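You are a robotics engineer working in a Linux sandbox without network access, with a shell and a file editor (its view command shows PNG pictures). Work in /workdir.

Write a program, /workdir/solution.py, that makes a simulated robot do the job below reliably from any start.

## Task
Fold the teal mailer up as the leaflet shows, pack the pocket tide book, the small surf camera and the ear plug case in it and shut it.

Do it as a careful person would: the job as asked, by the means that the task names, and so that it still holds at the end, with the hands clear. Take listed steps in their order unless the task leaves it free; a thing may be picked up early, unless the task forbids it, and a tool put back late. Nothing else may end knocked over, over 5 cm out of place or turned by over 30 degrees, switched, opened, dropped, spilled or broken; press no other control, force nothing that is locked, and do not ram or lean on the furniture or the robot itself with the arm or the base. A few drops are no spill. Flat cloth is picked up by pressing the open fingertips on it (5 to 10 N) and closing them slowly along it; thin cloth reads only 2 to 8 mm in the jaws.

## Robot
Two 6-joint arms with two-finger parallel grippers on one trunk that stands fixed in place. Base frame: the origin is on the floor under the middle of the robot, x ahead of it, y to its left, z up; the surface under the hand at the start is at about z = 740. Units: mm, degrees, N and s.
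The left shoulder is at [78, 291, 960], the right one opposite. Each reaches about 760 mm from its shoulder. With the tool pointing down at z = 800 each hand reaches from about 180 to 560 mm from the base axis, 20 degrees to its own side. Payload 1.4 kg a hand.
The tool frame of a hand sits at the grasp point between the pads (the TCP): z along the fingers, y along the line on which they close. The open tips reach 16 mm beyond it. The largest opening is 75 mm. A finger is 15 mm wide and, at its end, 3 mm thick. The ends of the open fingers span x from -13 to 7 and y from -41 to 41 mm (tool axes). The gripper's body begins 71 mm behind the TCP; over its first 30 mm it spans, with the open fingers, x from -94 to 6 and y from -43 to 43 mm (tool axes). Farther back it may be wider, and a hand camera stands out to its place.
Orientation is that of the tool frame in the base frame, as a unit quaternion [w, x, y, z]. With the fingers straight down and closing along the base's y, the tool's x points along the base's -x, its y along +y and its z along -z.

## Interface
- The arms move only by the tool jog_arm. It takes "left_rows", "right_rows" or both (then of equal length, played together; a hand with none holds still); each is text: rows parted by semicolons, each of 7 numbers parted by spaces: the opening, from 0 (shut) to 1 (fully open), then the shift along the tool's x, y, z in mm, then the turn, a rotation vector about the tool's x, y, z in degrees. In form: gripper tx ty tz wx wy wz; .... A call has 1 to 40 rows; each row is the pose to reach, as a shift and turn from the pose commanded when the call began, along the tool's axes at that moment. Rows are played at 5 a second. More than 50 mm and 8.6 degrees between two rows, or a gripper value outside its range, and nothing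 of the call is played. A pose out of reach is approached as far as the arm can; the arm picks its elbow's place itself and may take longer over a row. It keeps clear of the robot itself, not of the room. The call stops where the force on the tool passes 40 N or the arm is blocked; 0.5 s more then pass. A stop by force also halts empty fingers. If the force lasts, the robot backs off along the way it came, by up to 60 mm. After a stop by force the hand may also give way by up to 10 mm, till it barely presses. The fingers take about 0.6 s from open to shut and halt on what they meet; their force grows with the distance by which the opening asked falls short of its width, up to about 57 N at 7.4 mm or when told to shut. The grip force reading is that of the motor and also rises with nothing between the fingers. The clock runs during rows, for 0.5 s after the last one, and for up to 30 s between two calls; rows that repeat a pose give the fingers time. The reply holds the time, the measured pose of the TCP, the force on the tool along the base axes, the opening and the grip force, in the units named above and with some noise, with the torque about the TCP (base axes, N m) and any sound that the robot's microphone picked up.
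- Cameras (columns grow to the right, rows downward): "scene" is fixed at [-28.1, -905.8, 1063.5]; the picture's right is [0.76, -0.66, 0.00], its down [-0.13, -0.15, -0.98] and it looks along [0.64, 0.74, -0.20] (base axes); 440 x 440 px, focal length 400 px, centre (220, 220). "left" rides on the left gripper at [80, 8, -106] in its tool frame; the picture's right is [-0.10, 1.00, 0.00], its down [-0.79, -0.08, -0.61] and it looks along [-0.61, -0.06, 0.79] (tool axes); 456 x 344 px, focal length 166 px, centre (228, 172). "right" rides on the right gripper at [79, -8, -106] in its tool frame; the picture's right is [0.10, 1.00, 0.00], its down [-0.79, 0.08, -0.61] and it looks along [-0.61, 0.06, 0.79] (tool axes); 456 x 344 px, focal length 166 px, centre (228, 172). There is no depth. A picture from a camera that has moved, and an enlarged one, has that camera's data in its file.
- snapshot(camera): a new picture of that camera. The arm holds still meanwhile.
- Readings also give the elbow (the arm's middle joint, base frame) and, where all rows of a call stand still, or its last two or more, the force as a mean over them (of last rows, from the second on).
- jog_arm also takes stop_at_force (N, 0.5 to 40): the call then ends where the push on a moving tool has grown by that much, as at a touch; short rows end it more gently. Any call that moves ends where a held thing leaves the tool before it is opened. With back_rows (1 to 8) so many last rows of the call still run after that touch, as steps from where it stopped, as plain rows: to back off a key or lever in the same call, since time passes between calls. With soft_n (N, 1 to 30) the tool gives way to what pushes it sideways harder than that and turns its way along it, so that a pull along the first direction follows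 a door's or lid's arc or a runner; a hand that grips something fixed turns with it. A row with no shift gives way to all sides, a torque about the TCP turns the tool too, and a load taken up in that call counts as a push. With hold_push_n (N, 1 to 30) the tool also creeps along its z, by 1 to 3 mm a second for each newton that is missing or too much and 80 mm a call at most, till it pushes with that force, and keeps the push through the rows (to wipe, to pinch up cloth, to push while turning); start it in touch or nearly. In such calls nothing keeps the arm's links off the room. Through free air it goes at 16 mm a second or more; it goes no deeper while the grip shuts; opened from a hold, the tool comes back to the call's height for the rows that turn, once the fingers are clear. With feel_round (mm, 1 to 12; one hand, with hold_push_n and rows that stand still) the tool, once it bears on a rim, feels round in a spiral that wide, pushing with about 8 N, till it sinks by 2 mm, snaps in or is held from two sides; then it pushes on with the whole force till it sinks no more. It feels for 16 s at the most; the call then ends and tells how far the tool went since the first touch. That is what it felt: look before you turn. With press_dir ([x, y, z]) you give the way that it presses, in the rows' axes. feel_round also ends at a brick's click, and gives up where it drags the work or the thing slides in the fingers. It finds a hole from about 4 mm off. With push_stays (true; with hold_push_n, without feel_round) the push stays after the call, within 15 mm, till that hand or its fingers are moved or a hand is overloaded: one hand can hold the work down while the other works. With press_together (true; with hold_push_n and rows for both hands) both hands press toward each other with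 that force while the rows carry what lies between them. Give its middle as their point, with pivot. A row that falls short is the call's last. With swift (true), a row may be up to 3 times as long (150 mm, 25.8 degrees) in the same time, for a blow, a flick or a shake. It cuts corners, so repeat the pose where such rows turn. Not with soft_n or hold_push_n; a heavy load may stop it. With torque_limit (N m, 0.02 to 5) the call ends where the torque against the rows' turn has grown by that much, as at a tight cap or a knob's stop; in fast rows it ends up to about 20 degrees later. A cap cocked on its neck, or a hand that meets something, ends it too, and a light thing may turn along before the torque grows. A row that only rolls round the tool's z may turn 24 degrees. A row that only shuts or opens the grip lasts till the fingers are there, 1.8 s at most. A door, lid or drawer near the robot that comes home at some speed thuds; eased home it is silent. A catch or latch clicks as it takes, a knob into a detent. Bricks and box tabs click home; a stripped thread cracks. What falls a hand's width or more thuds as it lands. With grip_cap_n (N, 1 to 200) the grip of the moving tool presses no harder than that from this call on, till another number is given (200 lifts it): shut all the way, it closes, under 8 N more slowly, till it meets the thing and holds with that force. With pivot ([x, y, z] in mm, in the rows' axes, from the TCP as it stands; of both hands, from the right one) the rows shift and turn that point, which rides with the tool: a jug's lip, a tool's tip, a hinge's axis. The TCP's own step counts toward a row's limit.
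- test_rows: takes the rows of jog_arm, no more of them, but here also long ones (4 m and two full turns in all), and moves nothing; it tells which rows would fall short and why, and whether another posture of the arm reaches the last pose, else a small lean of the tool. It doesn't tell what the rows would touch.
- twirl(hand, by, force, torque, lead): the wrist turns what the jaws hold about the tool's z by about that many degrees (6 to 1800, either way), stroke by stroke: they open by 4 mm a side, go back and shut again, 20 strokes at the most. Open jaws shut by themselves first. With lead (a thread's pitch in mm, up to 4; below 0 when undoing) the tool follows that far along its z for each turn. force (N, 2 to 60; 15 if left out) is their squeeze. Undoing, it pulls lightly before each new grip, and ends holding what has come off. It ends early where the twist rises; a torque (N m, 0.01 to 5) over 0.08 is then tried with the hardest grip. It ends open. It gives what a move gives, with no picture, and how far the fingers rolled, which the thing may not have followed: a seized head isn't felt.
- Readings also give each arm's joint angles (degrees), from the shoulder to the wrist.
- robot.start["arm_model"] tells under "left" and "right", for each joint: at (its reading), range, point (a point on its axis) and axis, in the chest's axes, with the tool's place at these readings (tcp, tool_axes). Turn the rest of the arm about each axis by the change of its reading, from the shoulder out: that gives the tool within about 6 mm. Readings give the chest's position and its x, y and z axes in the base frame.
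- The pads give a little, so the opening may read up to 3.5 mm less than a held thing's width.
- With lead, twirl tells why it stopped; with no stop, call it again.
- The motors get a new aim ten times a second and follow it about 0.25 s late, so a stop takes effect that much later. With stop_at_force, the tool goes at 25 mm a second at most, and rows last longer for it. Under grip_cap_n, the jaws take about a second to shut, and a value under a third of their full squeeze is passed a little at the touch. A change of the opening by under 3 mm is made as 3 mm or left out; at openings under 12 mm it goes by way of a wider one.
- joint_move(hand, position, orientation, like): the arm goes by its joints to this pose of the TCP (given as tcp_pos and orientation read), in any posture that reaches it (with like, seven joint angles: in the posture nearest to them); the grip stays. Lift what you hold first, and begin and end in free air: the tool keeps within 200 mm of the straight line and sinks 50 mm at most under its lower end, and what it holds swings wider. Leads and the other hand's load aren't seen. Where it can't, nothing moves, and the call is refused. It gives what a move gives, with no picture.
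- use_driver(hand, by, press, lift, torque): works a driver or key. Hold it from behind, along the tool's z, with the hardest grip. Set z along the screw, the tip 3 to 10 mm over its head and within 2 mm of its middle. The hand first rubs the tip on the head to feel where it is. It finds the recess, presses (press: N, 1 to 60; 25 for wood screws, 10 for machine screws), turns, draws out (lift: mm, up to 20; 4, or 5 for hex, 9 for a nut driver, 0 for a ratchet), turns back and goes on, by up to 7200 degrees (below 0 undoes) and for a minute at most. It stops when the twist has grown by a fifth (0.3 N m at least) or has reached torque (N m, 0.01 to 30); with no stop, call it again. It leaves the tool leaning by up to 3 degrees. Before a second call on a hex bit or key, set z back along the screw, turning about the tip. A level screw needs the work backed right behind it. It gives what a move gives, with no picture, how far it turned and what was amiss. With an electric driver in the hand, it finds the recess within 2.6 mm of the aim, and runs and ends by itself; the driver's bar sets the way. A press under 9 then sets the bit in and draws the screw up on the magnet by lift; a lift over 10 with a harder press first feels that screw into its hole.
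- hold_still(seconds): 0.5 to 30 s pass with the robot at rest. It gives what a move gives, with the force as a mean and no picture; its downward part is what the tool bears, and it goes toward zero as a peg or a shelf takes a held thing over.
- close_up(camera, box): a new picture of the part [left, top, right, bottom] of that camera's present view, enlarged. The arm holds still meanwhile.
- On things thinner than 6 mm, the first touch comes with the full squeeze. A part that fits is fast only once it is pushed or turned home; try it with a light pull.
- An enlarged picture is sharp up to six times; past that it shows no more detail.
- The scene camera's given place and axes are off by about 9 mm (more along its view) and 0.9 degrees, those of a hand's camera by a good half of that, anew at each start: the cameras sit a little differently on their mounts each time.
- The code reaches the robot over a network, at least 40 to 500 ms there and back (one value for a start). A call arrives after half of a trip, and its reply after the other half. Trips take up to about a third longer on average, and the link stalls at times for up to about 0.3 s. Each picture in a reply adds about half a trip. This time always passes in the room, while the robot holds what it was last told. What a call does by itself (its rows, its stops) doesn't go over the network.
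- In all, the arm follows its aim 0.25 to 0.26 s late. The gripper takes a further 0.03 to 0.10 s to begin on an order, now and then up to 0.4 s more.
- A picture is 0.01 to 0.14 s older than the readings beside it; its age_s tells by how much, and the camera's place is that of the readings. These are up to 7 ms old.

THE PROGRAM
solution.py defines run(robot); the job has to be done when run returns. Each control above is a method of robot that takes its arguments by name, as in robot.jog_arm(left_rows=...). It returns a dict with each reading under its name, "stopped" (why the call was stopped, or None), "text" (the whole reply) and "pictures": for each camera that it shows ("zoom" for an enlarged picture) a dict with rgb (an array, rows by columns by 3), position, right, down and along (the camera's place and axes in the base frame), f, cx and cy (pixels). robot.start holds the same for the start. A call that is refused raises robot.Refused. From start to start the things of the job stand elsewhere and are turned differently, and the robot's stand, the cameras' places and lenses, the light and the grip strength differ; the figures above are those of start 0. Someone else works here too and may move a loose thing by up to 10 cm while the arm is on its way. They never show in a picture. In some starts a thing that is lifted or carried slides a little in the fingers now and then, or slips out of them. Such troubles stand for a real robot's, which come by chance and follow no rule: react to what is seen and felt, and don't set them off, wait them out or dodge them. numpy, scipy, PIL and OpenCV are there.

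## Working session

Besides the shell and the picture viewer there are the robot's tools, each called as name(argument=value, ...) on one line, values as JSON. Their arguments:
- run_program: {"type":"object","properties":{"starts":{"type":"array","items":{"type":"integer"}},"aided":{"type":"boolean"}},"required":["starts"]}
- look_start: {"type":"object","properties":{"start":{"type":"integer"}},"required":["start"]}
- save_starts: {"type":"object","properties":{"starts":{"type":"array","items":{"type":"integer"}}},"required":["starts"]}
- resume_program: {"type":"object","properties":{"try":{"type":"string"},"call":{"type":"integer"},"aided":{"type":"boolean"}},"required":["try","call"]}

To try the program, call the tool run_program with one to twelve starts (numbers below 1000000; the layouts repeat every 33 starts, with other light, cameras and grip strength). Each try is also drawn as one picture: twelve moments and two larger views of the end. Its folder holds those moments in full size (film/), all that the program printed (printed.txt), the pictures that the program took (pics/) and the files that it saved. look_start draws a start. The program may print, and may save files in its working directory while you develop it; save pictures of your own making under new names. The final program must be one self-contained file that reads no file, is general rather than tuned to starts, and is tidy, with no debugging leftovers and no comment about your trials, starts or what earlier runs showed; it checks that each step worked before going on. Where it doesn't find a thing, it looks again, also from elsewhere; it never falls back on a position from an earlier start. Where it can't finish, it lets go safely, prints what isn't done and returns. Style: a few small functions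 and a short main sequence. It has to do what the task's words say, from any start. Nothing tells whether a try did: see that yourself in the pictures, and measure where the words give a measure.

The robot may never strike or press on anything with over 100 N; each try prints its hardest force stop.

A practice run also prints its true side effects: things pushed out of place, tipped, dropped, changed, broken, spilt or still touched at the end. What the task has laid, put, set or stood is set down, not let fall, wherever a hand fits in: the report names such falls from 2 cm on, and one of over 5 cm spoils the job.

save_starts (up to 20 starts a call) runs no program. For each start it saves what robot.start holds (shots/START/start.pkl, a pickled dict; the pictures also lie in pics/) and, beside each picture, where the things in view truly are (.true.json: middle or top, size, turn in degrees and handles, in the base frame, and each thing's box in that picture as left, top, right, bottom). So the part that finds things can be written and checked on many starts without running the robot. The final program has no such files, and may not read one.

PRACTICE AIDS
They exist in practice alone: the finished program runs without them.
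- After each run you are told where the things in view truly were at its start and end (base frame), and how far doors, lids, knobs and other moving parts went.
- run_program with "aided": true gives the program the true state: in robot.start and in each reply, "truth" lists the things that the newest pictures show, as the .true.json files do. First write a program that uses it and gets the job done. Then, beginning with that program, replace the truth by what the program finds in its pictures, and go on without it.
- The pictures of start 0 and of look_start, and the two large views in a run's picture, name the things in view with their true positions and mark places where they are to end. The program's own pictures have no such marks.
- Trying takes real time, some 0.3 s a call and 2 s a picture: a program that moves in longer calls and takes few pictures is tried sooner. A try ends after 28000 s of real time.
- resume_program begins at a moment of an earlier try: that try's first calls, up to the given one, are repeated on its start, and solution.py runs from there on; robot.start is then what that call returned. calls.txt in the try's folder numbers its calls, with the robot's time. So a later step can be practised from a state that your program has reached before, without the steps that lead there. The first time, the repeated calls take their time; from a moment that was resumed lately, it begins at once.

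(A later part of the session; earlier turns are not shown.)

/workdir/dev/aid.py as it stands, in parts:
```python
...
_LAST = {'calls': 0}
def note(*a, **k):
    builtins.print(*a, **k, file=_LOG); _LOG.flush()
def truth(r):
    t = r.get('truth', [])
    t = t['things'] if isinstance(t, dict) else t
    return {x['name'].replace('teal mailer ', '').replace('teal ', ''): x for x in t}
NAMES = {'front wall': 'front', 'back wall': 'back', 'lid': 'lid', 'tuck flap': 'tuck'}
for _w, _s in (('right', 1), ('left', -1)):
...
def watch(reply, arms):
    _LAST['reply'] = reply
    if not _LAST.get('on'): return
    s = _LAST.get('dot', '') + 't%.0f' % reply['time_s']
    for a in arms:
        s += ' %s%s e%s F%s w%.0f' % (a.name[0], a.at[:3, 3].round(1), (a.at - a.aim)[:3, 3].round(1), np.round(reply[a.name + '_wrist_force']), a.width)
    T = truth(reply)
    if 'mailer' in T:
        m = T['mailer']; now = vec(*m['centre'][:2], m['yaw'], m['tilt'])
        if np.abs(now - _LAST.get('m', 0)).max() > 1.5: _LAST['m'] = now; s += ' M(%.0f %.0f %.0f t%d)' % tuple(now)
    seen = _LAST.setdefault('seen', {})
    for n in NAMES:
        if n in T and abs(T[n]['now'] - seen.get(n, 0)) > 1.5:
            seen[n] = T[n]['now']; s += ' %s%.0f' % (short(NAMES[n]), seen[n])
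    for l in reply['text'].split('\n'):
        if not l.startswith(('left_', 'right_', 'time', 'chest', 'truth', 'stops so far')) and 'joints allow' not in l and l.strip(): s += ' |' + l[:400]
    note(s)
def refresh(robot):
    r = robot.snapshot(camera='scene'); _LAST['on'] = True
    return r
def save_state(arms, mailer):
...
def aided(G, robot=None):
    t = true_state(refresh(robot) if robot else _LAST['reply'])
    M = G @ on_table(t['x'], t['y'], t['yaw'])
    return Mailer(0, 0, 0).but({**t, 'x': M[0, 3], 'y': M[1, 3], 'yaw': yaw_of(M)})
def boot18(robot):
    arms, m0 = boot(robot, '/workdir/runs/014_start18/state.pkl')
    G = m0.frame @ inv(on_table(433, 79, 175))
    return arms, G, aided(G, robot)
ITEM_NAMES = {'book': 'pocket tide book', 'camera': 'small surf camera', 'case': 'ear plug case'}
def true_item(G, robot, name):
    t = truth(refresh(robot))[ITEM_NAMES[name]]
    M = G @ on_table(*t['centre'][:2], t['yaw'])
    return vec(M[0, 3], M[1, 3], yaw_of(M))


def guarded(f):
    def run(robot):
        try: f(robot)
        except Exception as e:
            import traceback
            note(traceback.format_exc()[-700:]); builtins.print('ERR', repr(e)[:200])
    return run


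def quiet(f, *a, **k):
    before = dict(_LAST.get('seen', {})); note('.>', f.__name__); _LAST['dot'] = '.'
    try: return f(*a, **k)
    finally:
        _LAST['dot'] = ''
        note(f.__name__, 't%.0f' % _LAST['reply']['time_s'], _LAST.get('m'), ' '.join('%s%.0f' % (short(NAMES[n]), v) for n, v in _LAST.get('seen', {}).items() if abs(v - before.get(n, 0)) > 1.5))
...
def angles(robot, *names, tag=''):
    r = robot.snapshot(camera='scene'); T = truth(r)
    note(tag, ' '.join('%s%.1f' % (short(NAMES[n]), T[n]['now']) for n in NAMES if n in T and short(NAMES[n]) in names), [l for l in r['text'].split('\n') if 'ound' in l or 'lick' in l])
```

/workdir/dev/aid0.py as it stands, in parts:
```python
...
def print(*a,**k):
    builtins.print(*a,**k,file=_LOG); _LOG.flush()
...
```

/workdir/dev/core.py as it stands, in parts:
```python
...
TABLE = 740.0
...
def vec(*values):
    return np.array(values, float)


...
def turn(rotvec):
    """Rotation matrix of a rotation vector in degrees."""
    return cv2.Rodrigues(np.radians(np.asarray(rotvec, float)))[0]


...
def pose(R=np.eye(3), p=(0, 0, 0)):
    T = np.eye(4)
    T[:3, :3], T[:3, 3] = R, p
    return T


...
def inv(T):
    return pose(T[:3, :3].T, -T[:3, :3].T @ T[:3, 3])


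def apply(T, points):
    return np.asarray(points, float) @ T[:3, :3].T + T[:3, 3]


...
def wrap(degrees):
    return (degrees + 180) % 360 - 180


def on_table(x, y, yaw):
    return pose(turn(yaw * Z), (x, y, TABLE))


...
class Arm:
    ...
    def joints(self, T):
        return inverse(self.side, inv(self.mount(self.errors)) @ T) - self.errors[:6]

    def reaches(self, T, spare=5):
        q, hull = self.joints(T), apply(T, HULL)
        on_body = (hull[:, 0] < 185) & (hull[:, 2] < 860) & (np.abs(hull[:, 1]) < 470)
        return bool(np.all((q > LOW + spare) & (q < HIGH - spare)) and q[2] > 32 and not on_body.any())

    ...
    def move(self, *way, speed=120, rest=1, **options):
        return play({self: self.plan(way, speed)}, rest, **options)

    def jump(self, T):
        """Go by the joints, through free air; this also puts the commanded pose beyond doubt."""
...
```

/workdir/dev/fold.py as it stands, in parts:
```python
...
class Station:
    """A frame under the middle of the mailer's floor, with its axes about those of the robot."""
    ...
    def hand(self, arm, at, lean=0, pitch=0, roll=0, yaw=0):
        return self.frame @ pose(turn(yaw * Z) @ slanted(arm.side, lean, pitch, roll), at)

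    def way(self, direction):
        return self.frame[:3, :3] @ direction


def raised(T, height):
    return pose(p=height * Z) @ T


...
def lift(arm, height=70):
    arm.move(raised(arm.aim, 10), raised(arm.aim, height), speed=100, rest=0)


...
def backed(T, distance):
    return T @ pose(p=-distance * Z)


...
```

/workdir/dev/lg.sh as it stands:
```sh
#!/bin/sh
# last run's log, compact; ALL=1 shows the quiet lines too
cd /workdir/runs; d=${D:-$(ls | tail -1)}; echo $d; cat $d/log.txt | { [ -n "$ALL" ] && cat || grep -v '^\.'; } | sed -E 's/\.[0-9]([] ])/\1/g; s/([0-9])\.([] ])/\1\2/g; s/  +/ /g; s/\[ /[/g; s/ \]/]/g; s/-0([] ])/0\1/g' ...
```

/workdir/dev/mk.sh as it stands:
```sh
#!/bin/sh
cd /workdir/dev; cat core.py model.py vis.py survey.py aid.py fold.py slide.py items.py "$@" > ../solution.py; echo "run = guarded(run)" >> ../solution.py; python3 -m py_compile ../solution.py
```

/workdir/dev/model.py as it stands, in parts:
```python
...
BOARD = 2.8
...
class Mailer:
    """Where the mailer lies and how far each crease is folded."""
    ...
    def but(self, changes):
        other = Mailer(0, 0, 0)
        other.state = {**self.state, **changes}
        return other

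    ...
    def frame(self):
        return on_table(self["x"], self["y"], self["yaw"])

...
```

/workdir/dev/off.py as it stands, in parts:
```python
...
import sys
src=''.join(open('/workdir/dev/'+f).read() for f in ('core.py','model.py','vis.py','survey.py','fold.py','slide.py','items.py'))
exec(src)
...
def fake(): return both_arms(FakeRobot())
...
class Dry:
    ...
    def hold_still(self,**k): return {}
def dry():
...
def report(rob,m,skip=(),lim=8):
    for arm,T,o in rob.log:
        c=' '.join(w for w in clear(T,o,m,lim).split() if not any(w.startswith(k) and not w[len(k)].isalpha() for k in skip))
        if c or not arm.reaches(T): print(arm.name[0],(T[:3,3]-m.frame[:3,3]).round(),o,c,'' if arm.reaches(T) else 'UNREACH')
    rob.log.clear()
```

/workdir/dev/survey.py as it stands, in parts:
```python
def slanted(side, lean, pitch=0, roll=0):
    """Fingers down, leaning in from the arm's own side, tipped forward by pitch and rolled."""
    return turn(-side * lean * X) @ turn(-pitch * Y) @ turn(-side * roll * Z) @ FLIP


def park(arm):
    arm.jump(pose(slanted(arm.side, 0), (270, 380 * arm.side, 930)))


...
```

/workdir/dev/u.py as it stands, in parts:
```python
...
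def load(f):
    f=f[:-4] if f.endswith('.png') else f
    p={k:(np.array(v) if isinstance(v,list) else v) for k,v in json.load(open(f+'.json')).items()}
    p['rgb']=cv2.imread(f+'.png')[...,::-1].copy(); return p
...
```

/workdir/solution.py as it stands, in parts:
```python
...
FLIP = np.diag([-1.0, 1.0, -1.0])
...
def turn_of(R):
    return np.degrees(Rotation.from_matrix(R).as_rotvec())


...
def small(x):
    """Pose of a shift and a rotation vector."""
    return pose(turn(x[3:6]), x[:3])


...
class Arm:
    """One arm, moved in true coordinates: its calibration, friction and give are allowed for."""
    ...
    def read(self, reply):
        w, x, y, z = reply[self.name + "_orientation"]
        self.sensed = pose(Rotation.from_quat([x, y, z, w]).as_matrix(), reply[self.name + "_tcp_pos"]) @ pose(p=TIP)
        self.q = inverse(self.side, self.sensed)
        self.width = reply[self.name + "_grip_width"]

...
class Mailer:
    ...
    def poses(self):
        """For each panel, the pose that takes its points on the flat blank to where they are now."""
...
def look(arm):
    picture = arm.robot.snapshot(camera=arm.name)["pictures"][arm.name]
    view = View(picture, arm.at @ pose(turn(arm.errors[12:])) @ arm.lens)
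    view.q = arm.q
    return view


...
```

View /workdir/runs/061_start18/film.png

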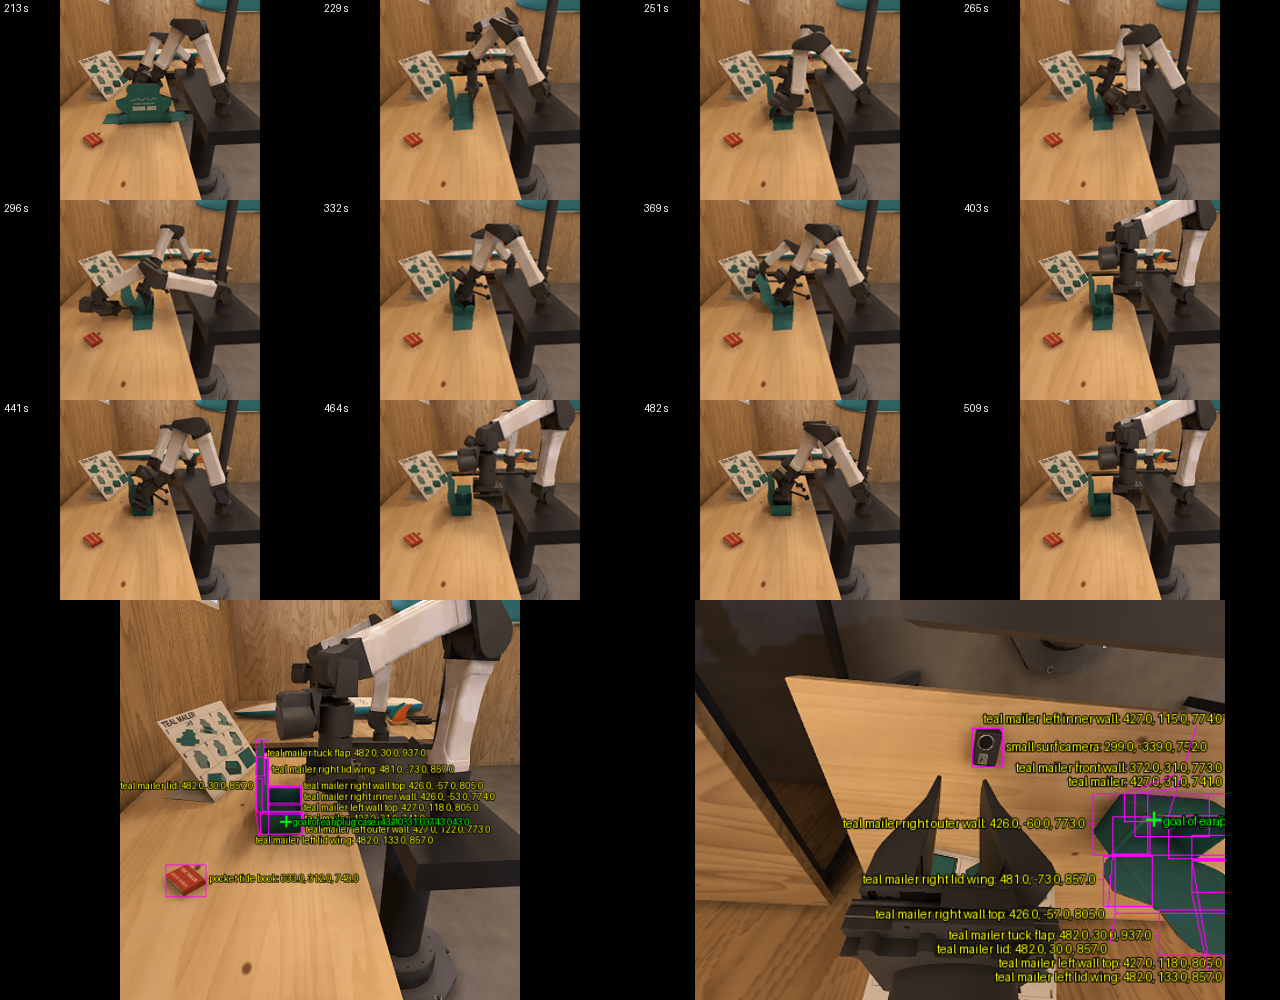

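```bash
cd /workdir/dev; cat > items.py <<'E'
# ---------------------------------------------------------------- the things to pack

SIZES = {"book": (80, 52, 16), "camera": (58, 40, 24), "case": (46, 46, 18)}
# width in the jaws, the hand's pitch and lean, and where it goes down in the mailer and is slid to
PACKING = {"book": (52, 32, 10, (2, -34), (5, -43)),
           "case": (46, 42, 0, (18, 28), (29, 28)),
           "camera": (58, 18, 0, (-22, 24), (-19, 24))}


def gripping(arm, point, yaw, pitch, lean=0):
    """The pose with the pads' middle a little above a point."""
    return pose(turn(yaw * Z) @ slanted(arm.side, lean, pitch), point + 9 * Z) @ pose(p=(1, 0, 5))


def grasp(arm, name, place, pitches):
    """A pose from which the jaws close on the thing, or None."""
    x, y, yaw = place
    away = np.degrees(np.arctan2(y - 300 * arm.side, x - 60))
    yaws = {"book": [yaw, yaw + 180], "camera": [yaw + 90, yaw - 90], "case": [away]}[name]
    for pitch in pitches:
        for yaw in sorted(yaws, key=lambda yaw: abs(wrap(yaw - away))):
            T = gripping(arm, vec(x, y, TABLE), yaw, pitch)
            if arm.reaches(T) and arm.reaches(raised(T, 50)):
                return T


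def pick(arm, T, width):
    arm.jump(raised(T, 50))
    arm.move((raised(T, 45), 75), (raised(T, 35), 75), speed=30, rest=0)
    arm.move(T, (T, 0), speed=40, rest=4)
    return abs(arm.width - width) < 6


def put(arm, T, opening=75):
    arm.move((raised(T, 8), 0), rest=0)
    arm.move((T, 0), speed=18)
    arm.move((T, opening), rest=3)
    lift(arm)


def stow(arm, station, name):
    """Carry the held thing into the mailer and set it down at its place."""
    width, pitch, lean, first, last = PACKING[name]

    def at(place, z):
        return station.frame @ gripping(arm, vec(*place, BOARD + z + width / 2 * np.sin(np.radians(lean))), 0, pitch, arm.side * lean)

    arm.move(raised(arm.aim, 20), speed=60, rest=0)
    arm.move(at((-40, arm.side * 190), 30), at((-30, arm.side * 170), 85), at(first, 85), speed=150)
    arm.move(at(first, 6), speed=60, rest=0)
    arm.move(at(first, 1), at(last, 0), speed=18)
    arm.move((at(last, 0), width + 8), rest=3)
    arm.move(at(last, 30), speed=50, rest=0)
    arm.move(at(first, 85), at((-50, arm.side * 170), 110), speed=150, rest=0)


E
cat > e26.py <<'E'
def run(robot):
    arms, G, m = boot18(robot); L, R = arms
    for name, arm in (('book', L), ('case', L), ('camera', R)):
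        p = true_item(G, robot, name); S = Station(aided(G))
        T = grasp(arm, name, p, [PACKING[name][1], 45]); note(name, p, T)
        note(quiet(pick, arm, T, PACKING[name][0]), arm.width)
        stow(arm, S, name); quiet(park, arm)
        R.jump(S.hand(R, (-30, -20, 170), 10, 15)); R.move((R.aim, 75)); r = robot.snapshot(camera='right'); 
        t = truth(r).get(ITEM_NAMES[name]); note(t and (apply(inv(Station(aided(G)).frame) @ G, t['centre']), t['yaw'], t.get('tilt')))
        park(R)
E
./mk.sh e26.py
```

```text
(no output)
```

resume_program(try="061_start18", call=238, aided=true)

```text
start 18: the program ran to its end; ended at 509 s after 2 calls; force stops 0; side effects: none; picture: runs/062_start18/film.png
truly, at the start (base frame, mm): teal mailer middle [433.0, 79.0, 741.0], turned 175.0 degrees; pocket tide book middle [633.0, 312.0, 748.0], turned 135.0 degrees; teal mailer inside top [432.0, 75.0, 743.0], turned 175.0 degrees; small surf camera middle [420.0, -291.0, 752.0], turned 172.0 degrees; ear plug case middle [297.0, 305.0, 749.0], turned -176.0 degrees; teal mailer right back ear middle [315.0, 4.0, 741.0], turned to 0.0 degrees (shut 90.0, open 0.0); teal mailer right lid wing middle [316.0, -82.0, 741.0], turned to 0.0 degrees (shut 90.0, open 0.0); teal mailer right wall top middle [276.0, 92.0, 741.0], turned to -0.0 degrees (shut 90.0, open 0.0); teal mailer right inner wall middle [242.0, 95.0, 741.0], turned to -0.0 degrees (shut 90.0, open 0.0); teal mailer right outer wall middle [311.0, 89.0, 741.0], turned to -0.0 degrees (shut 90.0, open 0.0); teal mailer right front ear middle [329.0, 172.0, 741.0], turned to -0.0 degrees (shut 90.0, open 0.0); teal mailer back wall middle [426.0, -7.0, 741.0], turned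 to -0.0 degrees (shut 90.0, open 0.0); teal mailer lid middle [418.0, -90.0, 741.0], turned to -0.0 degrees (shut 90.0, open 0.0); teal mailer front wall middle [440.0, 164.0, 741.0], turned to 0.0 degrees (shut 90.0, open 0.0); teal mailer tuck flap middle [412.0, -170.0, 741.0], turned to -0.0 degrees (shut 90.0, open 0.0); teal mailer left lid wing middle [521.0, -99.0, 741.0], turned to 0.0 degrees (shut 90.0, open 0.0)
truly, at the end (base frame, mm): teal mailer middle [427.0, 31.0, 741.0], turned -91.0 degrees; pocket tide book middle [633.0, 312.0, 748.0], turned 135.0 degrees; small surf camera middle [299.0, -339.0, 752.0], turned 179.0 degrees; teal mailer left wall top middle [427.0, 118.0, 805.0], turned to 89.0 degrees (shut 90.0, open 0.0); teal mailer left front ear middle [397.0, 119.0, 772.0], turned to 89.5 degrees (shut 90.0, open 0.0); teal mailer left lid wing middle [482.0, 133.0, 857.0], turned to 0.7 degrees (shut 90.0, open 0.0); teal mailer left outer wall middle [427.0, 122.0, 773.0], turned to 89.6 degrees (shut 90.0, open 0.0); teal mailer left inner wall middle [427.0, 115.0, 774.0], turned to 90.3 degrees (shut 90.0, open 0.0); teal mailer left back ear middle [458.0, 118.0, 772.0], turned to 89.5 degrees (shut 90.0, open 0.0); teal mailer right wall top middle [426.0, -57.0, 805.0], turned to 89.7 degrees (shut 90.0, open 0.0); teal mailer right lid wing middle [481.0, -73.0, 857.0], turned to 0.8 degrees (shut 90.0, open 0.0); teal mailer front wall middle [372.0, 31.0, 773.0], turned to 89.2 degrees (shut 90.0, open 0.0); teal mailer right outer wall middle [426.0, -60.0, 773.0], turned to 89.6 degrees (shut 90.0, open 0.0); teal mailer tuck flap middle [482.0, 30.0, 937.0], turned to 0.8 degrees (shut 90.0, open 0.0); teal mailer right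 inner wall middle [426.0, -53.0, 774.0], turned to 89.8 degrees (shut 90.0, open 0.0); teal mailer lid middle [482.0, 30.0, 857.0], turned to 0.4 degrees (shut 90.0, open 0.0)
truly, parts that move: teal mailer right back ear turns from 90 (shut) to 0 (open) degrees: 0 at the start, -15 to 144.2 on the way, 89.5 at the end; teal mailer right lid wing turns from 90 (shut) to 0 (open) degrees: 0 at the start, -0.3 to 1 on the way, 0.8 at the end; teal mailer right wall top turns from 90 (shut) to 0 (open) degrees: -0 at the start, -0.1 to 99.3 on the way, 89.7 at the end; teal mailer right inner wall turns from 90 (shut) to 0 (open) degrees: -0 at the start, -0.1 to 111.2 on the way, 89.8 at the end; teal mailer right outer wall turns from 90 (shut) to 0 (open) degrees: -0 at the start, -0 to 90.4 on the way, 89.6 at the end; teal mailer right front ear turns from 90 (shut) to 0 (open) degrees: -0 at the start, -0.9 to 159.3 on the way, 89.5 at the end; teal mailer back wall turns from 90 (shut) to 0 (open) degrees: -0 at the start, -0 to 92.5 on the way, 89.2 at the end; teal mailer lid turns from 90 (shut) to 0 (open) degrees: -0 at the start, -0.2 to 0.6 on the way, 0.4 at the end
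ERR KeyError('reply')
```

```bash
cd /workdir/dev; ./lg.sh 60
```

```text
062_start18
Traceback (most recent call last):
 File "solution.py", line 606, in run
 try: f(robot)
 ~^^^^^^^
 File "solution.py", line 930, in run
 p = true_item(G, robot, name); S = Station(aided(G))
 ~~~~~^^^
 File "solution.py", line 590, in aided
 t = true_state(refresh(robot) if robot else _LAST['reply'])
 ~~~~~^^^^^^^^^
KeyError: 'reply'
```

```bash
cd /workdir/dev; python3 - <<'E'
s=open('aid.py').read()
s=s.replace("""    r = robot.snapshot(camera='scene'); _LAST['on'] = True
""","""    r = _LAST['reply'] = robot.snapshot(camera='scene'); _LAST['on'] = True
""")
s=s.replace("""    return {x['name'].replace('teal mailer ', '').replace('teal ', ''): x for x in t}
""","""    _LAST.setdefault('things', {}).update({x['name']: x for x in t})
    return {x['name'].replace('teal mailer ', '').replace('teal ', ''): x for x in t}
""")
s=s.replace("""builtins.print('ERR', repr(e)[:200])
""","""builtins.print('ERR', repr(e)[:200])
        pickle.dump(list(_LAST.get('things', {}).values()), open('things.pkl', 'wb'))
""")
open('aid.py','w').write(s)
E
cat > smoke.py <<'E'
"""runs solution.py against a perfect, contact-free robot: catches errors and unreachable poses. usage: smoke.py rundir"""
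import sys, os, pickle, numpy as np
things = pickle.load(open('/workdir/runs/%s/things.pkl' % sys.argv[1], 'rb'))
start = pickle.load(open('/workdir/shots/18/start.pkl', 'rb'))
os.makedirs('/tmp/smoke', exist_ok=True); os.chdir('/tmp/smoke')
exec(open('/workdir/solution.py').read())
class Fake:
    Refused = RuntimeError
    def __init__(s):
        s.T = {n: pose(FLIP, (290, 380 * k, 940)) for n, k in (('left', 1), ('right', -1))}; s.w = {'left': 75, 'right': 75}; s.t = 0
        s.start = s.reply()
    def reply(s):
        r = dict(stopped=None, text='click', time_s=s.t, truth=things, pictures={**start['pictures'], 'zoom': start['pictures']['left']})
        for n, T in s.T.items():
            x, y, z, w = Rotation.from_matrix(T[:3, :3]).as_quat()
            r.update({n + '_orientation': [w, x, y, z], n + '_tcp_pos': T[:3, 3].tolist(), n + '_grip_width': s.w[n], n + '_wrist_force': [0, 0, 0]})
        return r
    def jog_arm(s, **k):
        for n in s.T:
            if n + '_rows' in k:
                rows = np.array([[float(v) for v in r.split()] for r in k[n + '_rows'].split(';')])
                P = [np.eye(4)] + [small(r[1:]) for r in rows]
                for a, b in zip(P, P[1:]):
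                    d = inv(a) @ b
                    assert np.linalg.norm(d[:3, 3]) <= 50 and np.linalg.norm(turn_of(d[:3, :3])) <= 8.6, 'row too long'
                s.T[n] = s.T[n] @ P[-1]; s.w[n] = rows[-1, 0] * 75; s.t += len(rows) / 5
        return s.reply()
    def joint_move(s, hand, position, orientation, like):
        s.T[hand] = pose(Rotation.from_quat(orientation[1:] + orientation[:1]).as_matrix(), position); s.t += 2; return s.reply()
    def snapshot(s, **k): return s.reply()
    close_up = hold_still = snapshot
_within = Arm.within
def within(self, T):
    U = _within(self, T); a = np.linalg.norm(turn_of(U[:3, :3].T @ T[:3, :3]))
    if a > 3: builtins.print('tilted', self.name, T[:3, 3].round(), round(a))
    return U
Arm.within = within
run(Fake())
if 'Traceback' in open('log.txt').read(): builtins.print(open('log.txt').read()[-700:])
E
./mk.sh e26.py
```

```text
(no output)
```

resume_program(try="061_start18", call=238, aided=true)

```text
start 18: the program ran to its end; ended at 537 s after 18 calls; force stops 0; side effects: none; picture: runs/063_start18/film.png
truly, at the start (base frame, mm): teal mailer middle [433.0, 79.0, 741.0], turned 175.0 degrees; pocket tide book middle [633.0, 312.0, 748.0], turned 135.0 degrees; teal mailer inside top [432.0, 75.0, 743.0], turned 175.0 degrees; small surf camera middle [420.0, -291.0, 752.0], turned 172.0 degrees; ear plug case middle [297.0, 305.0, 749.0], turned -176.0 degrees; teal mailer right back ear middle [315.0, 4.0, 741.0], turned to 0.0 degrees (shut 90.0, open 0.0); teal mailer right lid wing middle [316.0, -82.0, 741.0], turned to 0.0 degrees (shut 90.0, open 0.0); teal mailer right wall top middle [276.0, 92.0, 741.0], turned to -0.0 degrees (shut 90.0, open 0.0); teal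 mailer right inner wall middle [242.0, 95.0, 741.0], turned to -0.0 degrees (shut 90.0, open 0.0); teal mailer right outer wall middle [311.0, 89.0, 741.0], turned to -0.0 degrees (shut 90.0, open 0.0); teal mailer right front ear middle [329.0, 172.0, 741.0], turned to -0.0 degrees (shut 90.0, open 0.0); teal mailer back wall middle [426.0, -7.0, 741.0], turned to -0.0 degrees (shut 90.0, open 0.0); teal mailer lid middle [418.0, -90.0, 741.0], turned to -0.0 degrees (shut 90.0, open 0.0); teal mailer front wall middle [440.0, 164.0, 741.0], turned to 0.0 degrees (shut 90.0, open 0.0); teal mailer tuck flap middle [412.0, -170.0, 741.0], turned to -0.0 degrees (shut 90.0, open 0.0); teal mailer left lid wing middle [521.0, -99.0, 741.0], turned to 0.0 degrees (shut 90.0, open 0.0)
truly, at the end (base frame, mm): teal mailer middle [428.0, 29.0, 741.0], turned -90.0 degrees; pocket tide book middle [431.0, -13.0, 751.0], turned 179.0 degrees; teal mailer inside top [432.0, 29.0, 743.0], turned -90.0 degrees; small surf camera middle [299.0, -339.0, 752.0], turned 179.0 degrees; teal mailer left wall top middle [428.0, 117.0, 805.0], turned to 89.0 degrees (shut 90.0, open 0.0); teal mailer left lid wing middle [484.0, 132.0, 857.0], turned to 0.7 degrees (shut 90.0, open 0.0); teal mailer left outer wall middle [428.0, 120.0, 773.0], turned to 89.6 degrees (shut 90.0, open 0.0); teal mailer left inner wall middle [428.0, 113.0, 774.0], turned to 90.3 degrees (shut 90.0, open 0.0); teal mailer right wall top middle [428.0, -59.0, 805.0], turned to 89.5 degrees (shut 90.0, open 0.0); teal mailer right lid wing middle [483.0, -74.0, 857.0], turned to 0.8 degrees (shut 90.0, open 0.0); teal mailer front wall middle [374.0, 29.0, 773.0], turned to 89.3 degrees (shut 90.0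, open 0.0); teal mailer right outer wall middle [428.0, -62.0, 773.0], turned to 89.6 degrees (shut 90.0, open 0.0); teal mailer tuck flap middle [485.0, 29.0, 937.0], turned to 0.8 degrees (shut 90.0, open 0.0); teal mailer right inner wall middle [428.0, -55.0, 774.0], turned to 89.8 degrees (shut 90.0, open 0.0); teal mailer lid middle [484.0, 29.0, 857.0], turned to -0.3 degrees (shut 90.0, open 0.0); teal mailer back wall middle [482.0, 29.0, 773.0], turned to 89.2 degrees (shut 90.0, open 0.0)
truly, parts that move: teal mailer right back ear turns from 90 (shut) to 0 (open) degrees: 0 at the start, 0 to 0 on the way, 0 at the end; teal mailer right lid wing turns from 90 (shut) to 0 (open) degrees: 0 at the start, 0 to 0.8 on the way, 0.8 at the end; teal mailer right wall top turns from 90 (shut) to 0 (open) degrees: -0 at the start, -0 to 89.7 on the way, 89.5 at the end; teal mailer right inner wall turns from 90 (shut) to 0 (open) degrees: -0 at the start, -0 to 89.8 on the way, 89.8 at the end; teal mailer right outer wall turns from 90 (shut) to 0 (open) degrees: -0 at the start, -0 to 89.6 on the way, 89.6 at the end; teal mailer right front ear turns from 90 (shut) to 0 (open) degrees: -0 at the start, -0 to -0 on the way, -0 at the end; teal mailer back wall turns from 90 (shut) to 0 (open) degrees: -0 at the start, -0 to 89.2 on the way, 89.2 at the end; teal mailer lid turns from 90 (shut) to 0 (open) degrees: -0 at the start, -0.3 to 0.4 on the way, -0.3 at the end
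ERR KeyError('ear plug case')
```

```bash
cd /workdir/dev; ./lg.sh 60
```

```text
063_start18
book [643 321 135] [[0 0 0 645]
 [0 0 0 320]
 [0 0 0 744]
 [0 0 0 1]]
pick t516 [427 31 -91 0] fr89 ba89 Ro90 Rt90 Ri90 Lo90 Lt89 Li90
True 51.0
t517 l[642 322 761] e[-2 2 -2] F[10 2 -2] w51
t521 l[443 3 832] e[-2 0 -3] F[-3 2 0] w51
t523 l[441 5 753] e[-4 2 -4] F[-1 1 4] w51
t525 l[449 -4 753] e[0 2 1] F[-2 3 3] w51
t527 l[451 -4 754] e[1 1 3] F[0 0 1] w60 M(428 29 -90 t0)
t529 l[450 -7 781] e[1 -1 0] F[0 1 -3] w60
t531 l[395 205 861] e[0 0 0] F[2 -1 -1] w60
park t532 [428 29 -90 0] 
t534 r[408 19 912] e[-4 1 2] F[-6 -4 -2] w30
t535 r[409 18 912] e[-3 1 2] F[-4 -2 0] w75
(array([3., -42., 11]), 179.0, 0)
t537 r[274 -381 929] e[4 -1 0] F[-1 0 1] w75
Traceback (most recent call last):
 File "solution.py", line 607, in run
 try: f(robot)
 ~^^^^^^^
 File "solution.py", line 932, in run
 p = true_item(G, robot, name); S = Station(aided(G))
 File "solution.py", line 600, in true_item
 t = truth(refresh(robot))[ITEM_NAMES[name]]
 ~~~~~~~~~~~~~~~~~~~~~^^^^^^^^^^^^^^^^^^
KeyError: 'ear plug case'
```

```bash
cd /workdir/dev; python3 - <<'E'
s=open('aid.py').read()
s=s.replace("""    t = truth(refresh(robot))[ITEM_NAMES[name]]
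""","""    truth(refresh(robot)); t = _LAST['things'][ITEM_NAMES[name]]
""")
open('aid.py','w').write(s)
s=open('off.py').read()
s=s.replace("'slide.py','items.py'","'slide.py','items.py','lid.py'")
open('off.py','w').write(s)
E
sed -i 's/items.py "\$@"/items.py lid.py "$@"/' mk.sh
cat > lid.py <<'E'
# ---------------------------------------------------------------- the lid

HINGE = vec(54.8, 0, 64.4)      # of the lid, in a station's frame


def forward_by(angle):
    """The direction of a flap that stood upright and is folded toward the front by the angle."""
    return turn(-angle * Y) @ Z


def hold_wall(arm, station, force=12):
    """Grip the side wall near its front end and press the mailer down by it."""
    T = station.hand(arm, (-22, arm.side * 87.4, 38), 0, 40)
    arm.jump(raised(T, 70))
    arm.move((raised(T, 45), 34), rest=0)
    arm.move((T, 34), (T, 0), speed=60, rest=3)
    arm.move((T, 0, -force * Z), speed=30)


def release_wall(arm):
    arm.move(raised(arm.aim, 0), speed=40, rest=0)
    arm.move((arm.aim, 34), rest=2)
    lift(arm)


def fold_tuck(arm, station, peak=125, dwell=8):
    """Take the tuck flap from the side and turn it about its crease."""
    def at(angle, opening, out=0):
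        crease = station.frame @ pose(turn(-angle * Y), HINGE + 104.7 * Z)
        return crease @ pose(slanted(arm.side, 60, 0, 90), (0, arm.side * 50, 26)) @ pose(p=-out * Z), opening

    arm.jump(at(0, 0, 80)[0])
    arm.move(at(0, 50, 70), at(0, 50), rest=0)
    arm.move(at(0, 0), rest=3)
    arm.move(*[at(angle, 0) for angle in np.linspace(10, peak, 12)], speed=100)
    watch(arm.robot.hold_still(seconds=dwell), [arm])
    arm.move(*[at(angle, 0) for angle in np.linspace(peak, peak - 55, 6)], speed=100)
    arm.move(at(peak - 55, 50), rest=2)
    arm.move(at(peak - 55, 50, 80), rest=0)


def fold_wing(arm, station, peak=160, dwell=8):
    def at(angle, force):
        c, s = np.cos(np.radians(angle)), np.sin(np.radians(angle))
        along, push = vec(-s, arm.side * c, 0), vec(-c, -arm.side * s, 0)
        late = np.clip((angle - 85) / 60, 0, 1)
        slant = (62 - 4 * late, 10, 0, 45 * late * arm.side)
        return station.hand(arm, vec(HINGE[0], arm.side * 79.6, 106) + 36 * along - 5 * push, *slant), 0, station.way(force * push)

    start = station.hand(arm, (HINGE[0] + 30, arm.side * 120, 106), 62, 10)
    arm.jump(raised(backed(start, 70), 10))
    arm.move((backed(start, 50), 0), start, rest=0)
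    arm.move(*[at(angle, 2.5) for angle in range(-10, 91, 20)], speed=80)
    arm.move(*[at(angle, 3) for angle in np.linspace(100, peak, 6)], speed=80)
    watch(arm.robot.hold_still(seconds=dwell), [arm])
    arm.move(*[at(angle, 0) for angle in (140, 115, 90, 65)], backed(at(65, 0)[0], 60), speed=110, rest=0)


def shut_lid(arm, station):
    """With one finger behind the lid and one on the tuck flap, lead the flap in behind the front wall."""
    def jaws(lid, tuck, behind, before, push=0, clear=0):
        ridge = HINGE + 104.7 * forward_by(lid)
        rear = ridge - behind * forward_by(lid) + (2 + clear) * forward_by(lid - 90)
        front = ridge + before * forward_by(lid + tuck) + 2 * forward_by(lid + tuck - 90)
        across = rear - front
        R = turn(-np.degrees(np.arctan2(across[2], across[0])) * Y) @ slanted(arm.side, 20, 0, 90)
        force = push * (0.5 * forward_by(lid + 90) - forward_by(lid))
        return station.frame @ pose(R, (rear + front) / 2), np.linalg.norm(across), station.way(force)

    first = jaws(0, 112, 17, 42, 0, 10)
    arm.jump(raised(first[0], 70))
    arm.move((raised(first[0], 60), first[1]), rest=0)
    arm.move(first, jaws(0, 112, 17, 42, 3), speed=40)
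    for lid in (20, 40, 55, 66):
        arm.move(*[jaws(a, np.interp(a, (0, 50), (112, 120)), np.interp(a, (0, 60), (17, 36)), np.interp(a, (0, 60), (42, 36)), 3)
                   for a in (lid - 8, lid)], speed=50)
    for lid in (74, 82, 90):
        rear = HINGE + 72 * forward_by(lid) + 2 * forward_by(lid - 90)
        R = turn(-20 * Y) @ slanted(arm.side, 20, 0, 90)
        arm.move((station.frame @ pose(R, rear - 35 * turn(-20 * Y) @ X), 70, -4 * Z), speed=40)
    arm.move((arm.aim, 70, -10 * Z), speed=30)
    watch(arm.robot.hold_still(seconds=10), [arm])
    arm.move(raised(arm.aim, 10), speed=30)
    arm.move(raised(arm.aim, 70), speed=60)


E
cat > t9.py <<'E'
from off import *
rob,arms=dry(); L,R=arms
tray={'front':90,'back':90,**{(n,s):90 for n in ('front ear','back ear','outer','top','inner') for s in (1,-1)}}
m=Mailer(440,40,-90).but(tray); S=Station(m)
_w=Arm.within
def within(self,T):
    U=_w(self,T); a=np.linalg.norm(turn_of(U[:3,:3].T@T[:3,:3]))
    if a>1: print('tilted',self.name,(T[:3,3]-m.frame[:3,3]).round(),round(a), self.joints(T))
    return U
Arm.within=within
for a in arms:
    print('hold'); hold_wall(a,S); report(rob,m)
    print('tuck'); fold_tuck(a,S); print(np.array([a.joints(T) for _,T,_ in rob.log])[2:17:3]); report(rob,m,skip=('tu',))
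    print('wing'); fold_wing(a,S); report(rob,m.but({'tuck':65}),skip=('Rw','Lw'))
    print('shut'); shut_lid(a,S); report(rob,m,skip=('tu','li','Rw','Lw'))
E
python3 t9.py
```

```text
hold
l [-22.  87.  38.] 34 fr2@41 
l [-22.  87.  38.] 0 fr2@41 Lfe-1@15 Lo-1@22 Lt-1@19 Li-1@11 
l [-22.  87.  38.] 0 fr2@41 Lfe-1@15 Lo-1@22 Lt-1@19 Li-1@11 
tuck
tilted left [ 29.  50. 172.] 2 [ 15.1  33.2 149.  -87.3  45.  -87.5]
tilted left [ 29.  50. 167.] 10 [  15.1   44.6  147.2 -104.3   45.1  -91.3]
tilted left [ 30.  50. 163.] 18 [  14.9   55.5  142.4 -117.8   44.6  -95.1]
tilted left [ 31.  50. 158.] 24 [  14.4   64.8  135.3 -127.7   43.5  -98.6]
tilted left [ 34.  50. 154.] 30 [  13.8   72.7  126.4 -134.5   42.  -101.8]
tilted left [ 34.  50. 154.] 30 [  13.8   72.7  126.4 -134.5   42.  -101.8]
tilted left [ 31.  50. 159.] 24 [  14.5   64.4  135.7 -127.3   43.6  -98.5]
tilted left [ 29.  50. 163.] 16 [  14.9   54.4  143.  -116.6   44.7  -94.7]
tilted left [ 29.  50. 168.] 8 [  15.1   42.8  147.7 -101.9   45.1  -90.7]
tilted left [ 29.  50. 173.] 2 [ 15.   30.8 149.  -83.5  44.9 -86.7]
[[   9.8   34.9   77.8   50.8   31.4  -70.9]
 [  11.2   19.7  105.5   18.8   35.3  -71.7]
 [  13.6   12.2  136.3  -30.6   41.4  -77.3]
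 [  15.1   30.4  149.   -82.3   45.1  -88.1]
 [  14.1   34.3  147.4  -80.2   42.9 -106.3]]
wing
shut
tilted left [ 41.   0. 224.] 8 [nan nan nan nan nan nan]
tilted left [ 41.   0. 214.] 6 [nan nan nan nan nan nan]
hold
r [-22. -87.  38.] 34 fr2@41 
r [-22. -87.  38.] 0 fr2@41 Rfe-1@11 Ro-1@22 Rt-1@19 Ri-1@11 
r [-22. -87.  38.] 0 fr2@41 Rfe-1@11 Ro-1@22 Rt-1@19 Ri-1@11 
tuck
tilted right [ 29. -50. 172.] 2 [ 29.1  35.6 141.7 -83.3  59.  -86.1]
tilted right [ 29. -50. 167.] 8 [ 29.2  45.2 140.1 -97.4  59.1 -92.1]
tilted right [ 30. -50. 163.] 14 [  28.8   54.8  135.9 -109.    58.3  -97.9]
tilted right [ 31. -50. 158.] 22 [  28.    63.5  129.6 -117.6   56.5 -103.5]Traceback (most recent call last):
  File "/workdir/dev/t9.py", line 13, in <module>
    print('tuck'); fold_tuck(a,S); print(np.array([a.joints(T) for _,T,_ in rob.log])[2:17:3]); report(rob,m,skip=('tu',))
                   ~~~~~~~~~^^^^^
  File "<string>", line 868, in fold_tuck
  File "<string>", line 193, in move
  File "/workdir/dev/off.py", line 67, in plan
    self.opening=self.opening if o is None else o; T=self.within(T); self.aim=T; self.q=self.joints(T); rob.log.append((self,T,self.opening))
                                                     ~~~~~~~~~~~^^^
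  File "/workdir/dev/t9.py", line 7, in within
    U=_w(self,T); a=np.linalg.norm(turn_of(U[:3,:3].T@T[:3,:3]))
  File "<string>", line 156, in within
off.Trouble: the right hand cannot reach [474. -10. 894.]
```

```bash
cd /workdir/dev; cat > t10.py <<'E'
from off import *
arms=fake()
for yB in (0,40,80):
  m=Mailer(435,yB,-90); S=Station(m)
  for a in arms:
    for roll in (90,-90):
        out=[]
        for lean in (50,60,70,80,85,90,95,100,110):
            ok=[];Q=[]
            for angle in range(0,161,5):
                T=S.frame@pose(turn(-angle*Y),HINGE+104.7*Z)@pose(slanted(a.side,lean,0,roll),(0,a.side*50,26))
                ok.append(a.reaches(T));Q.append(a.joints(T))
            n=(ok+[False]).index(False)
            out.append('%d:%d(%.0f)'%(lean,5*n-5,np.abs(np.diff(Q[:max(n,2)],axis=0)).max()))
        print(yB,a.name,roll,' '.join(out))
E
python3 t10.py
```

```text
0 left 90 50:80(10) 60:80(9) 70:80(7) 80:80(5) 85:80(4) 90:80(5) 95:-5(4) 100:-5(3) 110:-5(3)
0 left -90 50:80(8) 60:85(7) 70:-5(6) 80:-5(4) 85:-5(4) 90:-5(5) 95:-5(4) 100:-5(3) 110:-5(5)
0 right 90 50:80(10) 60:80(9) 70:80(7) 80:80(5) 85:80(4) 90:80(5) 95:-5(4) 100:-5(3) 110:-5(3)
0 right -90 50:80(8) 60:85(7) 70:-5(6) 80:-5(4) 85:-5(4) 90:-5(5) 95:-5(4) 100:-5(3) 110:-5(5)
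40 left 90 50:80(11) 60:80(9) 70:80(8) 80:80(7) 85:-5(5) 90:-5(5) 95:-5(4) 100:-5(4) 110:-5(4)
40 left -90 50:80(9) 60:85(8) 70:90(7) 80:95(6) 85:-5(4) 90:-5(5) 95:-5(2) 100:-5(4) 110:-5(5)
40 right 90 50:80(9) 60:80(8) 70:80(6) 80:80(5) 85:85(4) 90:90(5) 95:-5(5) 100:-5(3) 110:-5(3)
40 right -90 50:-5(7) 60:-5(6) 70:-5(5) 80:-5(3) 85:-5(4) 90:-5(5) 95:-5(4) 100:-5(3) 110:-5(4)
80 left 90 50:75(11) 60:80(10) 70:80(10) 80:85(9) 85:-5(7) 90:-5(355) 95:-5(4) 100:-5(4) 110:-5(3)
80 left -90 50:80(9) 60:85(9) 70:90(8) 80:95(8) 85:-5(5) 90:-5(5) 95:-5(4) 100:-5(5) 110:-5(6)
80 right 90 50:85(9) 60:80(7) 70:85(6) 80:85(4) 85:90(4) 90:105(5) 95:35(6) 100:-5(4) 110:-5(2)
80 right -90 50:-5(7) 60:-5(6) 70:-5(4) 80:-5(4) 85:-5(5) 90:-5(5) 95:-5(5) 100:-5(4) 110:-5(4)
```

```bash
cd /workdir/dev; cat > t10.py <<'E'
from off import *
arms=fake()
for x,yB in ((435,40),(400,0),(470,0)):
  for a in arms:
    for psi in (-60,-40,-25,25,40,60):
      for roll in (90,-90):
        F=on_table(x,yB,psi*a.side); out=[]
        for lean in (0,20,35,50,65,80):
            ok=[];Q=[]
            for angle in range(0,161,5):
                T=F@pose(turn(-angle*Y),HINGE+104.7*Z)@pose(slanted(a.side,lean,0,roll),(0,a.side*50,26))
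                ok.append(a.reaches(T));Q.append(a.joints(T))
            n=(ok+[False]).index(False)
            if n>23: out.append('%d:%d(%.0f)'%(lean,5*n-5,np.abs(np.diff(Q[:max(n,2)],axis=0)).max()))
        if out: print(x,yB,a.name,psi,roll,' '.join(out))
E
python3 t10.py
```

```text
(no output)
```

```bash
cd /workdir/dev; cat > t10.py <<'E'
from off import *
arms=fake()
res=[]
for x,yB in ((435,40),(400,0),(470,0),(435,-60)):
  for a in arms[:1]:
    for psi in range(-120,121,15):
      best=(-9,)
      for roll in (90,-90):
        F=on_table(x,yB,psi*a.side)
        for lean in range(-80,101,15):
            n=0
            for angle in range(0,161,5):
                T=F@pose(turn(-angle*Y),HINGE+104.7*Z)@pose(slanted(a.side,lean,0,roll),(0,np.sign(lean)*a.side*50,26))
                if not a.reaches(T): break
                n+=1
            best=max(best,(5*n-5,lean,roll))
      print(x,yB,psi,best,end=' | ') if best[0]>=95 else None
    print()
E
python3 t10.py
```

```text
470 0 0 (95, 70, -90) | 
435 -60 -75 (115, -80, 90) | 435 -60 -15 (105, 70, -90) | 435 -60 90 (100, 85, 90) | 
```

```bash
cd /workdir/dev
python3 - <<'E'
s=open('lid.py').read()
a=s.index('def fold_tuck'); b=s.index('def fold_wing')
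s=s[:a]+'''def fold_tuck(arm, station, dwell=8):
    """Take the tuck flap between the jaws and turn it about its crease."""
    def at(angle, opening, force=0, out=0):
        crease = station.frame @ pose(turn(-angle * Y), HINGE + 104.7 * Z)
        return crease @ pose(slanted(arm.side, 50, 0, 90), (0, arm.side * 40, 22)) @ pose(p=-out * Z), opening, station.way(force * X)

    arm.jump(at(0, 0, 0, 90)[0])
    arm.move(at(0, 50, 0, 70), at(0, 50), rest=0)
    arm.move(at(0, 0), rest=3)
    arm.move(*[at(angle, 0, 3) for angle in range(10, 81, 10)], speed=100)
    watch(arm.robot.hold_still(seconds=dwell), [arm])
    arm.move(*[at(angle, 0) for angle in range(70, 39, -10)], speed=100)
    arm.move(at(40, 50), rest=2)
    arm.move(at(40, 50, 0, 80), rest=0)


'''+s[b:]
a=s.index('def shut_lid')
s=s[:a]+'''def shut_lid(arm, station):
    """With one finger on the tuck flap and one behind the lid, lead the flap in behind the front wall."""
    def jaws(lid, tuck, pitch, clear, push):
        front = HINGE + 104.7 * forward_by(lid) + 44 * forward_by(lid + tuck) + 2 * forward_by(lid + tuck - 90)
        across, out = forward_by(pitch - 90), forward_by(lid - 90)
        opening = min((clear + 1.5 - (front - HINGE) @ out) / (across @ out), 72)
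        R = turn(-pitch * Y) @ slanted(arm.side, 20, 0, 90)
        return station.frame @ pose(R, front + opening / 2 * across), opening, station.way(push * forward_by(lid + tuck + 75))

    def pressing(lid, push):
        R = turn(-25 * Y) @ slanted(arm.side, 20, 0, 90)
        rear = HINGE + 72 * forward_by(lid) + 2 * forward_by(lid - 90)
        return station.frame @ pose(R, rear - 36 * forward_by(-65)), 72, -push * Z

    first = jaws(0, 15, 10, 40, 0)
    arm.jump(raised(first[0], 25))
    arm.move((raised(first[0], 20), 72), first, rest=0)
    for step in ((0, 35, 10, 30, 0), (7, 50, 10, 30, 2), (15, 65, 8, 20, 3), (23, 80, 6, 8, 4), (32, 95, 8, 0, 4),
                 (42, 110, 18, 0, 4), (52, 119, 30, 0, 4), (60, 119, 36, 0, 4), (65, 115, 36, 0, 4)):
        arm.move(jaws(*step), speed=50); angles(arm.robot, 'li', 'tu', 'Lw', 'Rw', tag=step)
    for lid in (72, 80, 90):
        arm.move(pressing(lid, 4), speed=40); angles(arm.robot, 'li', 'tu', 'Lw', 'Rw')
    arm.move(pressing(90, 10), speed=30); angles(arm.robot, 'li', 'tu', 'Lw', 'Rw')
    watch(arm.robot.hold_still(seconds=10), [arm])
    arm.move(raised(arm.aim, 10), speed=30)
    arm.move(raised(arm.aim, 70), speed=60)


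'''
open('lid.py','w').write(s)
E
python3 t9.py 2>&1 | grep -v "^ *\[" | cut -c1-120
cat > e26.py <<'E'
def run(robot):
    arms, G, m = boot18(robot); L, R = arms
    for name, arm in (('case', L), ('camera', R)):
        truth(robot.snapshot(camera=arm.name))
        p = true_item(G, robot, name); S = Station(aided(G))
        T = grasp(arm, name, p, [PACKING[name][1], 45]); note(name, p)
        note(quiet(pick, arm, T, PACKING[name][0]), arm.width)
        quiet(stow, arm, S, name); quiet(park, arm)
    R.jump(S.hand(R, (-30, -20, 170), 10, 15)); R.move((R.aim, 75)); r = robot.snapshot(camera='right')
    for name in ITEM_NAMES:
        t = truth(r).get(ITEM_NAMES[name]); note(t and (apply(inv(Station(aided(G)).frame) @ G, t['centre']), t['yaw'], t.get('tilt')))
    park(R)
    for arm in arms:
        S = Station(aided(G, robot))
        quiet(hold_wall, arm.other, S)
        if arm is L: fold_tuck(arm, S)
        fold_wing(arm, S); quiet(park, arm)
        quiet(release_wall, arm.other); quiet(park, arm.other)
    shut_lid(L, Station(aided(G, robot))); park(L)
    robot.hold_still(seconds=20); refresh(robot)
E
./mk.sh e26.py; python3 - <<'E'
import pickle
t=pickle.load(open('/workdir/runs/063_start18/things.pkl','rb')); t.append({'name':'ear plug case','centre':[320,633,749],'yaw':0}); pickle.dump(t,open('/workdir/runs/063_start18/things.pkl','wb'))
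E
python3 smoke.py 063_start18; tail -1 ../runs/063_start18/calls.txt
```

```text
hold
l [-22.  87.  38.] 34 fr2@41 
l [-22.  87.  38.] 0 fr2@41 Lfe-1@15 Lo-1@22 Lt-1@19 Li-1@11 
l [-22.  87.  38.] 0 fr2@41 Lfe-1@15 Lo-1@22 Lt-1@19 Li-1@11 
tuck
wing
shut
tilted left [ 71.   0. 242.] 4 [nan nan nan nan nan nan]
tilted left [ 71.   0. 237.] 2 [ 29.9  56.4  17.6  87.3  77.6 -59.8]
Traceback (most recent call last):
  File "/workdir/dev/t9.py", line 15, in <module>
    print('shut'); shut_lid(a,S); report(rob,m,skip=('tu','li','Rw','Lw'))
                   ~~~~~~~~^^^^^
  File "<string>", line 911, in shut_lid
NameError: name 'angles' is not defined
tilted left [514.  37. 982.] 4
256 537.3 s snapshot
```

resume_program(try="063_start18", call=256, aided=true)

```text
start 18: the program ran to its end; ended at 748 s after 107 calls; force stops 0; side effects: none; picture: runs/064_start18/film.png
truly, at the start (base frame, mm): teal mailer middle [433.0, 79.0, 741.0], turned 175.0 degrees; pocket tide book middle [633.0, 312.0, 748.0], turned 135.0 degrees; teal mailer inside top [432.0, 75.0, 743.0], turned 175.0 degrees; small surf camera middle [420.0, -291.0, 752.0], turned 172.0 degrees; ear plug case middle [297.0, 305.0, 749.0], turned -176.0 degrees; teal mailer right back ear middle [315.0, 4.0, 741.0], turned to 0.0 degrees (shut 90.0, open 0.0); teal mailer right lid wing middle [316.0, -82.0, 741.0], turned to 0.0 degrees (shut 90.0, open 0.0); teal mailer right wall top middle [276.0, 92.0, 741.0], turned to -0.0 degrees (shut 90.0, open 0.0); teal mailer right inner wall middle [242.0, 95.0, 741.0], turned to -0.0 degrees (shut 90.0, open 0.0); teal mailer right outer wall middle [311.0, 89.0, 741.0], turned to -0.0 degrees (shut 90.0, open 0.0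); teal mailer right front ear middle [329.0, 172.0, 741.0], turned to -0.0 degrees (shut 90.0, open 0.0); teal mailer back wall middle [426.0, -7.0, 741.0], turned to -0.0 degrees (shut 90.0, open 0.0); teal mailer lid middle [418.0, -90.0, 741.0], turned to -0.0 degrees (shut 90.0, open 0.0); teal mailer front wall middle [440.0, 164.0, 741.0], turned to 0.0 degrees (shut 90.0, open 0.0); teal mailer tuck flap middle [412.0, -170.0, 741.0], turned to -0.0 degrees (shut 90.0, open 0.0); teal mailer left lid wing middle [521.0, -99.0, 741.0], turned to 0.0 degrees (shut 90.0, open 0.0)
truly, at the end (base frame, mm): teal mailer middle [377.0, 33.0, 741.0], turned -91.0 degrees; pocket tide book middle [379.0, -8.0, 751.0], turned 178.0 degrees; teal mailer inside top [381.0, 32.0, 743.0], turned -91.0 degrees; small surf camera middle [361.0, 61.0, 755.0], turned -93.0 degrees; ear plug case middle [407.0, 57.0, 752.0], turned 126.0 degrees; teal mailer left lid wing middle [410.0, 131.0, 853.0], turned to 31.4 degrees (shut 90.0, open 0.0); teal mailer left wall top middle [379.0, 120.0, 805.0], turned to 88.6 degrees (shut 90.0, open 0.0); teal mailer left outer wall middle [379.0, 124.0, 773.0], turned to 89.6 degrees (shut 90.0, open 0.0); teal mailer left inner wall middle [379.0, 116.0, 774.0], turned to 90.8 degrees (shut 90.0, open 0.0); teal mailer right lid wing middle [406.0, -67.0, 853.0], turned to 31.8 degrees (shut 90.0, open 0.0); teal mailer tuck flap middle [381.0, 32.0, 905.0], turned to 81.4 degrees (shut 90.0, open 0.0); teal mailer right wall top middle [375.0, -55.0, 805.0], turned to 89.1 degrees (shut 90.0, open 0.0); teal mailer right outer wall middle [375.0, -59.0, 773.0], turned to 89.6 degrees (shut 90.0, open 0.0); teal mailer front wall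 middle [323.0, 34.0, 773.0], turned to 89.5 degrees (shut 90.0, open 0.0); teal mailer lid middle [420.0, 31.0, 856.0], turned to 13.0 degrees (shut 90.0, open 0.0); teal mailer right inner wall middle [375.0, -51.0, 774.0], turned to 90.3 degrees (shut 90.0, open 0.0)
truly, parts that move: teal mailer right back ear turns from 90 (shut) to 0 (open) degrees: 0 at the start, 0 to 0 on the way, 0 at the end; teal mailer right lid wing turns from 90 (shut) to 0 (open) degrees: 0 at the start, 0 to 70.7 on the way, 31.8 at the end; teal mailer right wall top turns from 90 (shut) to 0 (open) degrees: -0 at the start, -0 to 90.4 on the way, 89.1 at the end; teal mailer right inner wall turns from 90 (shut) to 0 (open) degrees: -0 at the start, -0 to 90.7 on the way, 90.3 at the end; teal mailer right outer wall turns from 90 (shut) to 0 (open) degrees: -0 at the start, -0 to 90.4 on the way, 89.6 at the end; teal mailer right front ear turns from 90 (shut) to 0 (open) degrees: -0 at the start, -0 to -0 on the way, -0 at the end; teal mailer back wall turns from 90 (shut) to 0 (open) degrees: -0 at the start, -0 to 91.2 on the way, 91.2 at the end; teal mailer lid turns from 90 (shut) to 0 (open) degrees: -0 at the start, -1.1 to 32.4 on the way, 13 at the end
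```

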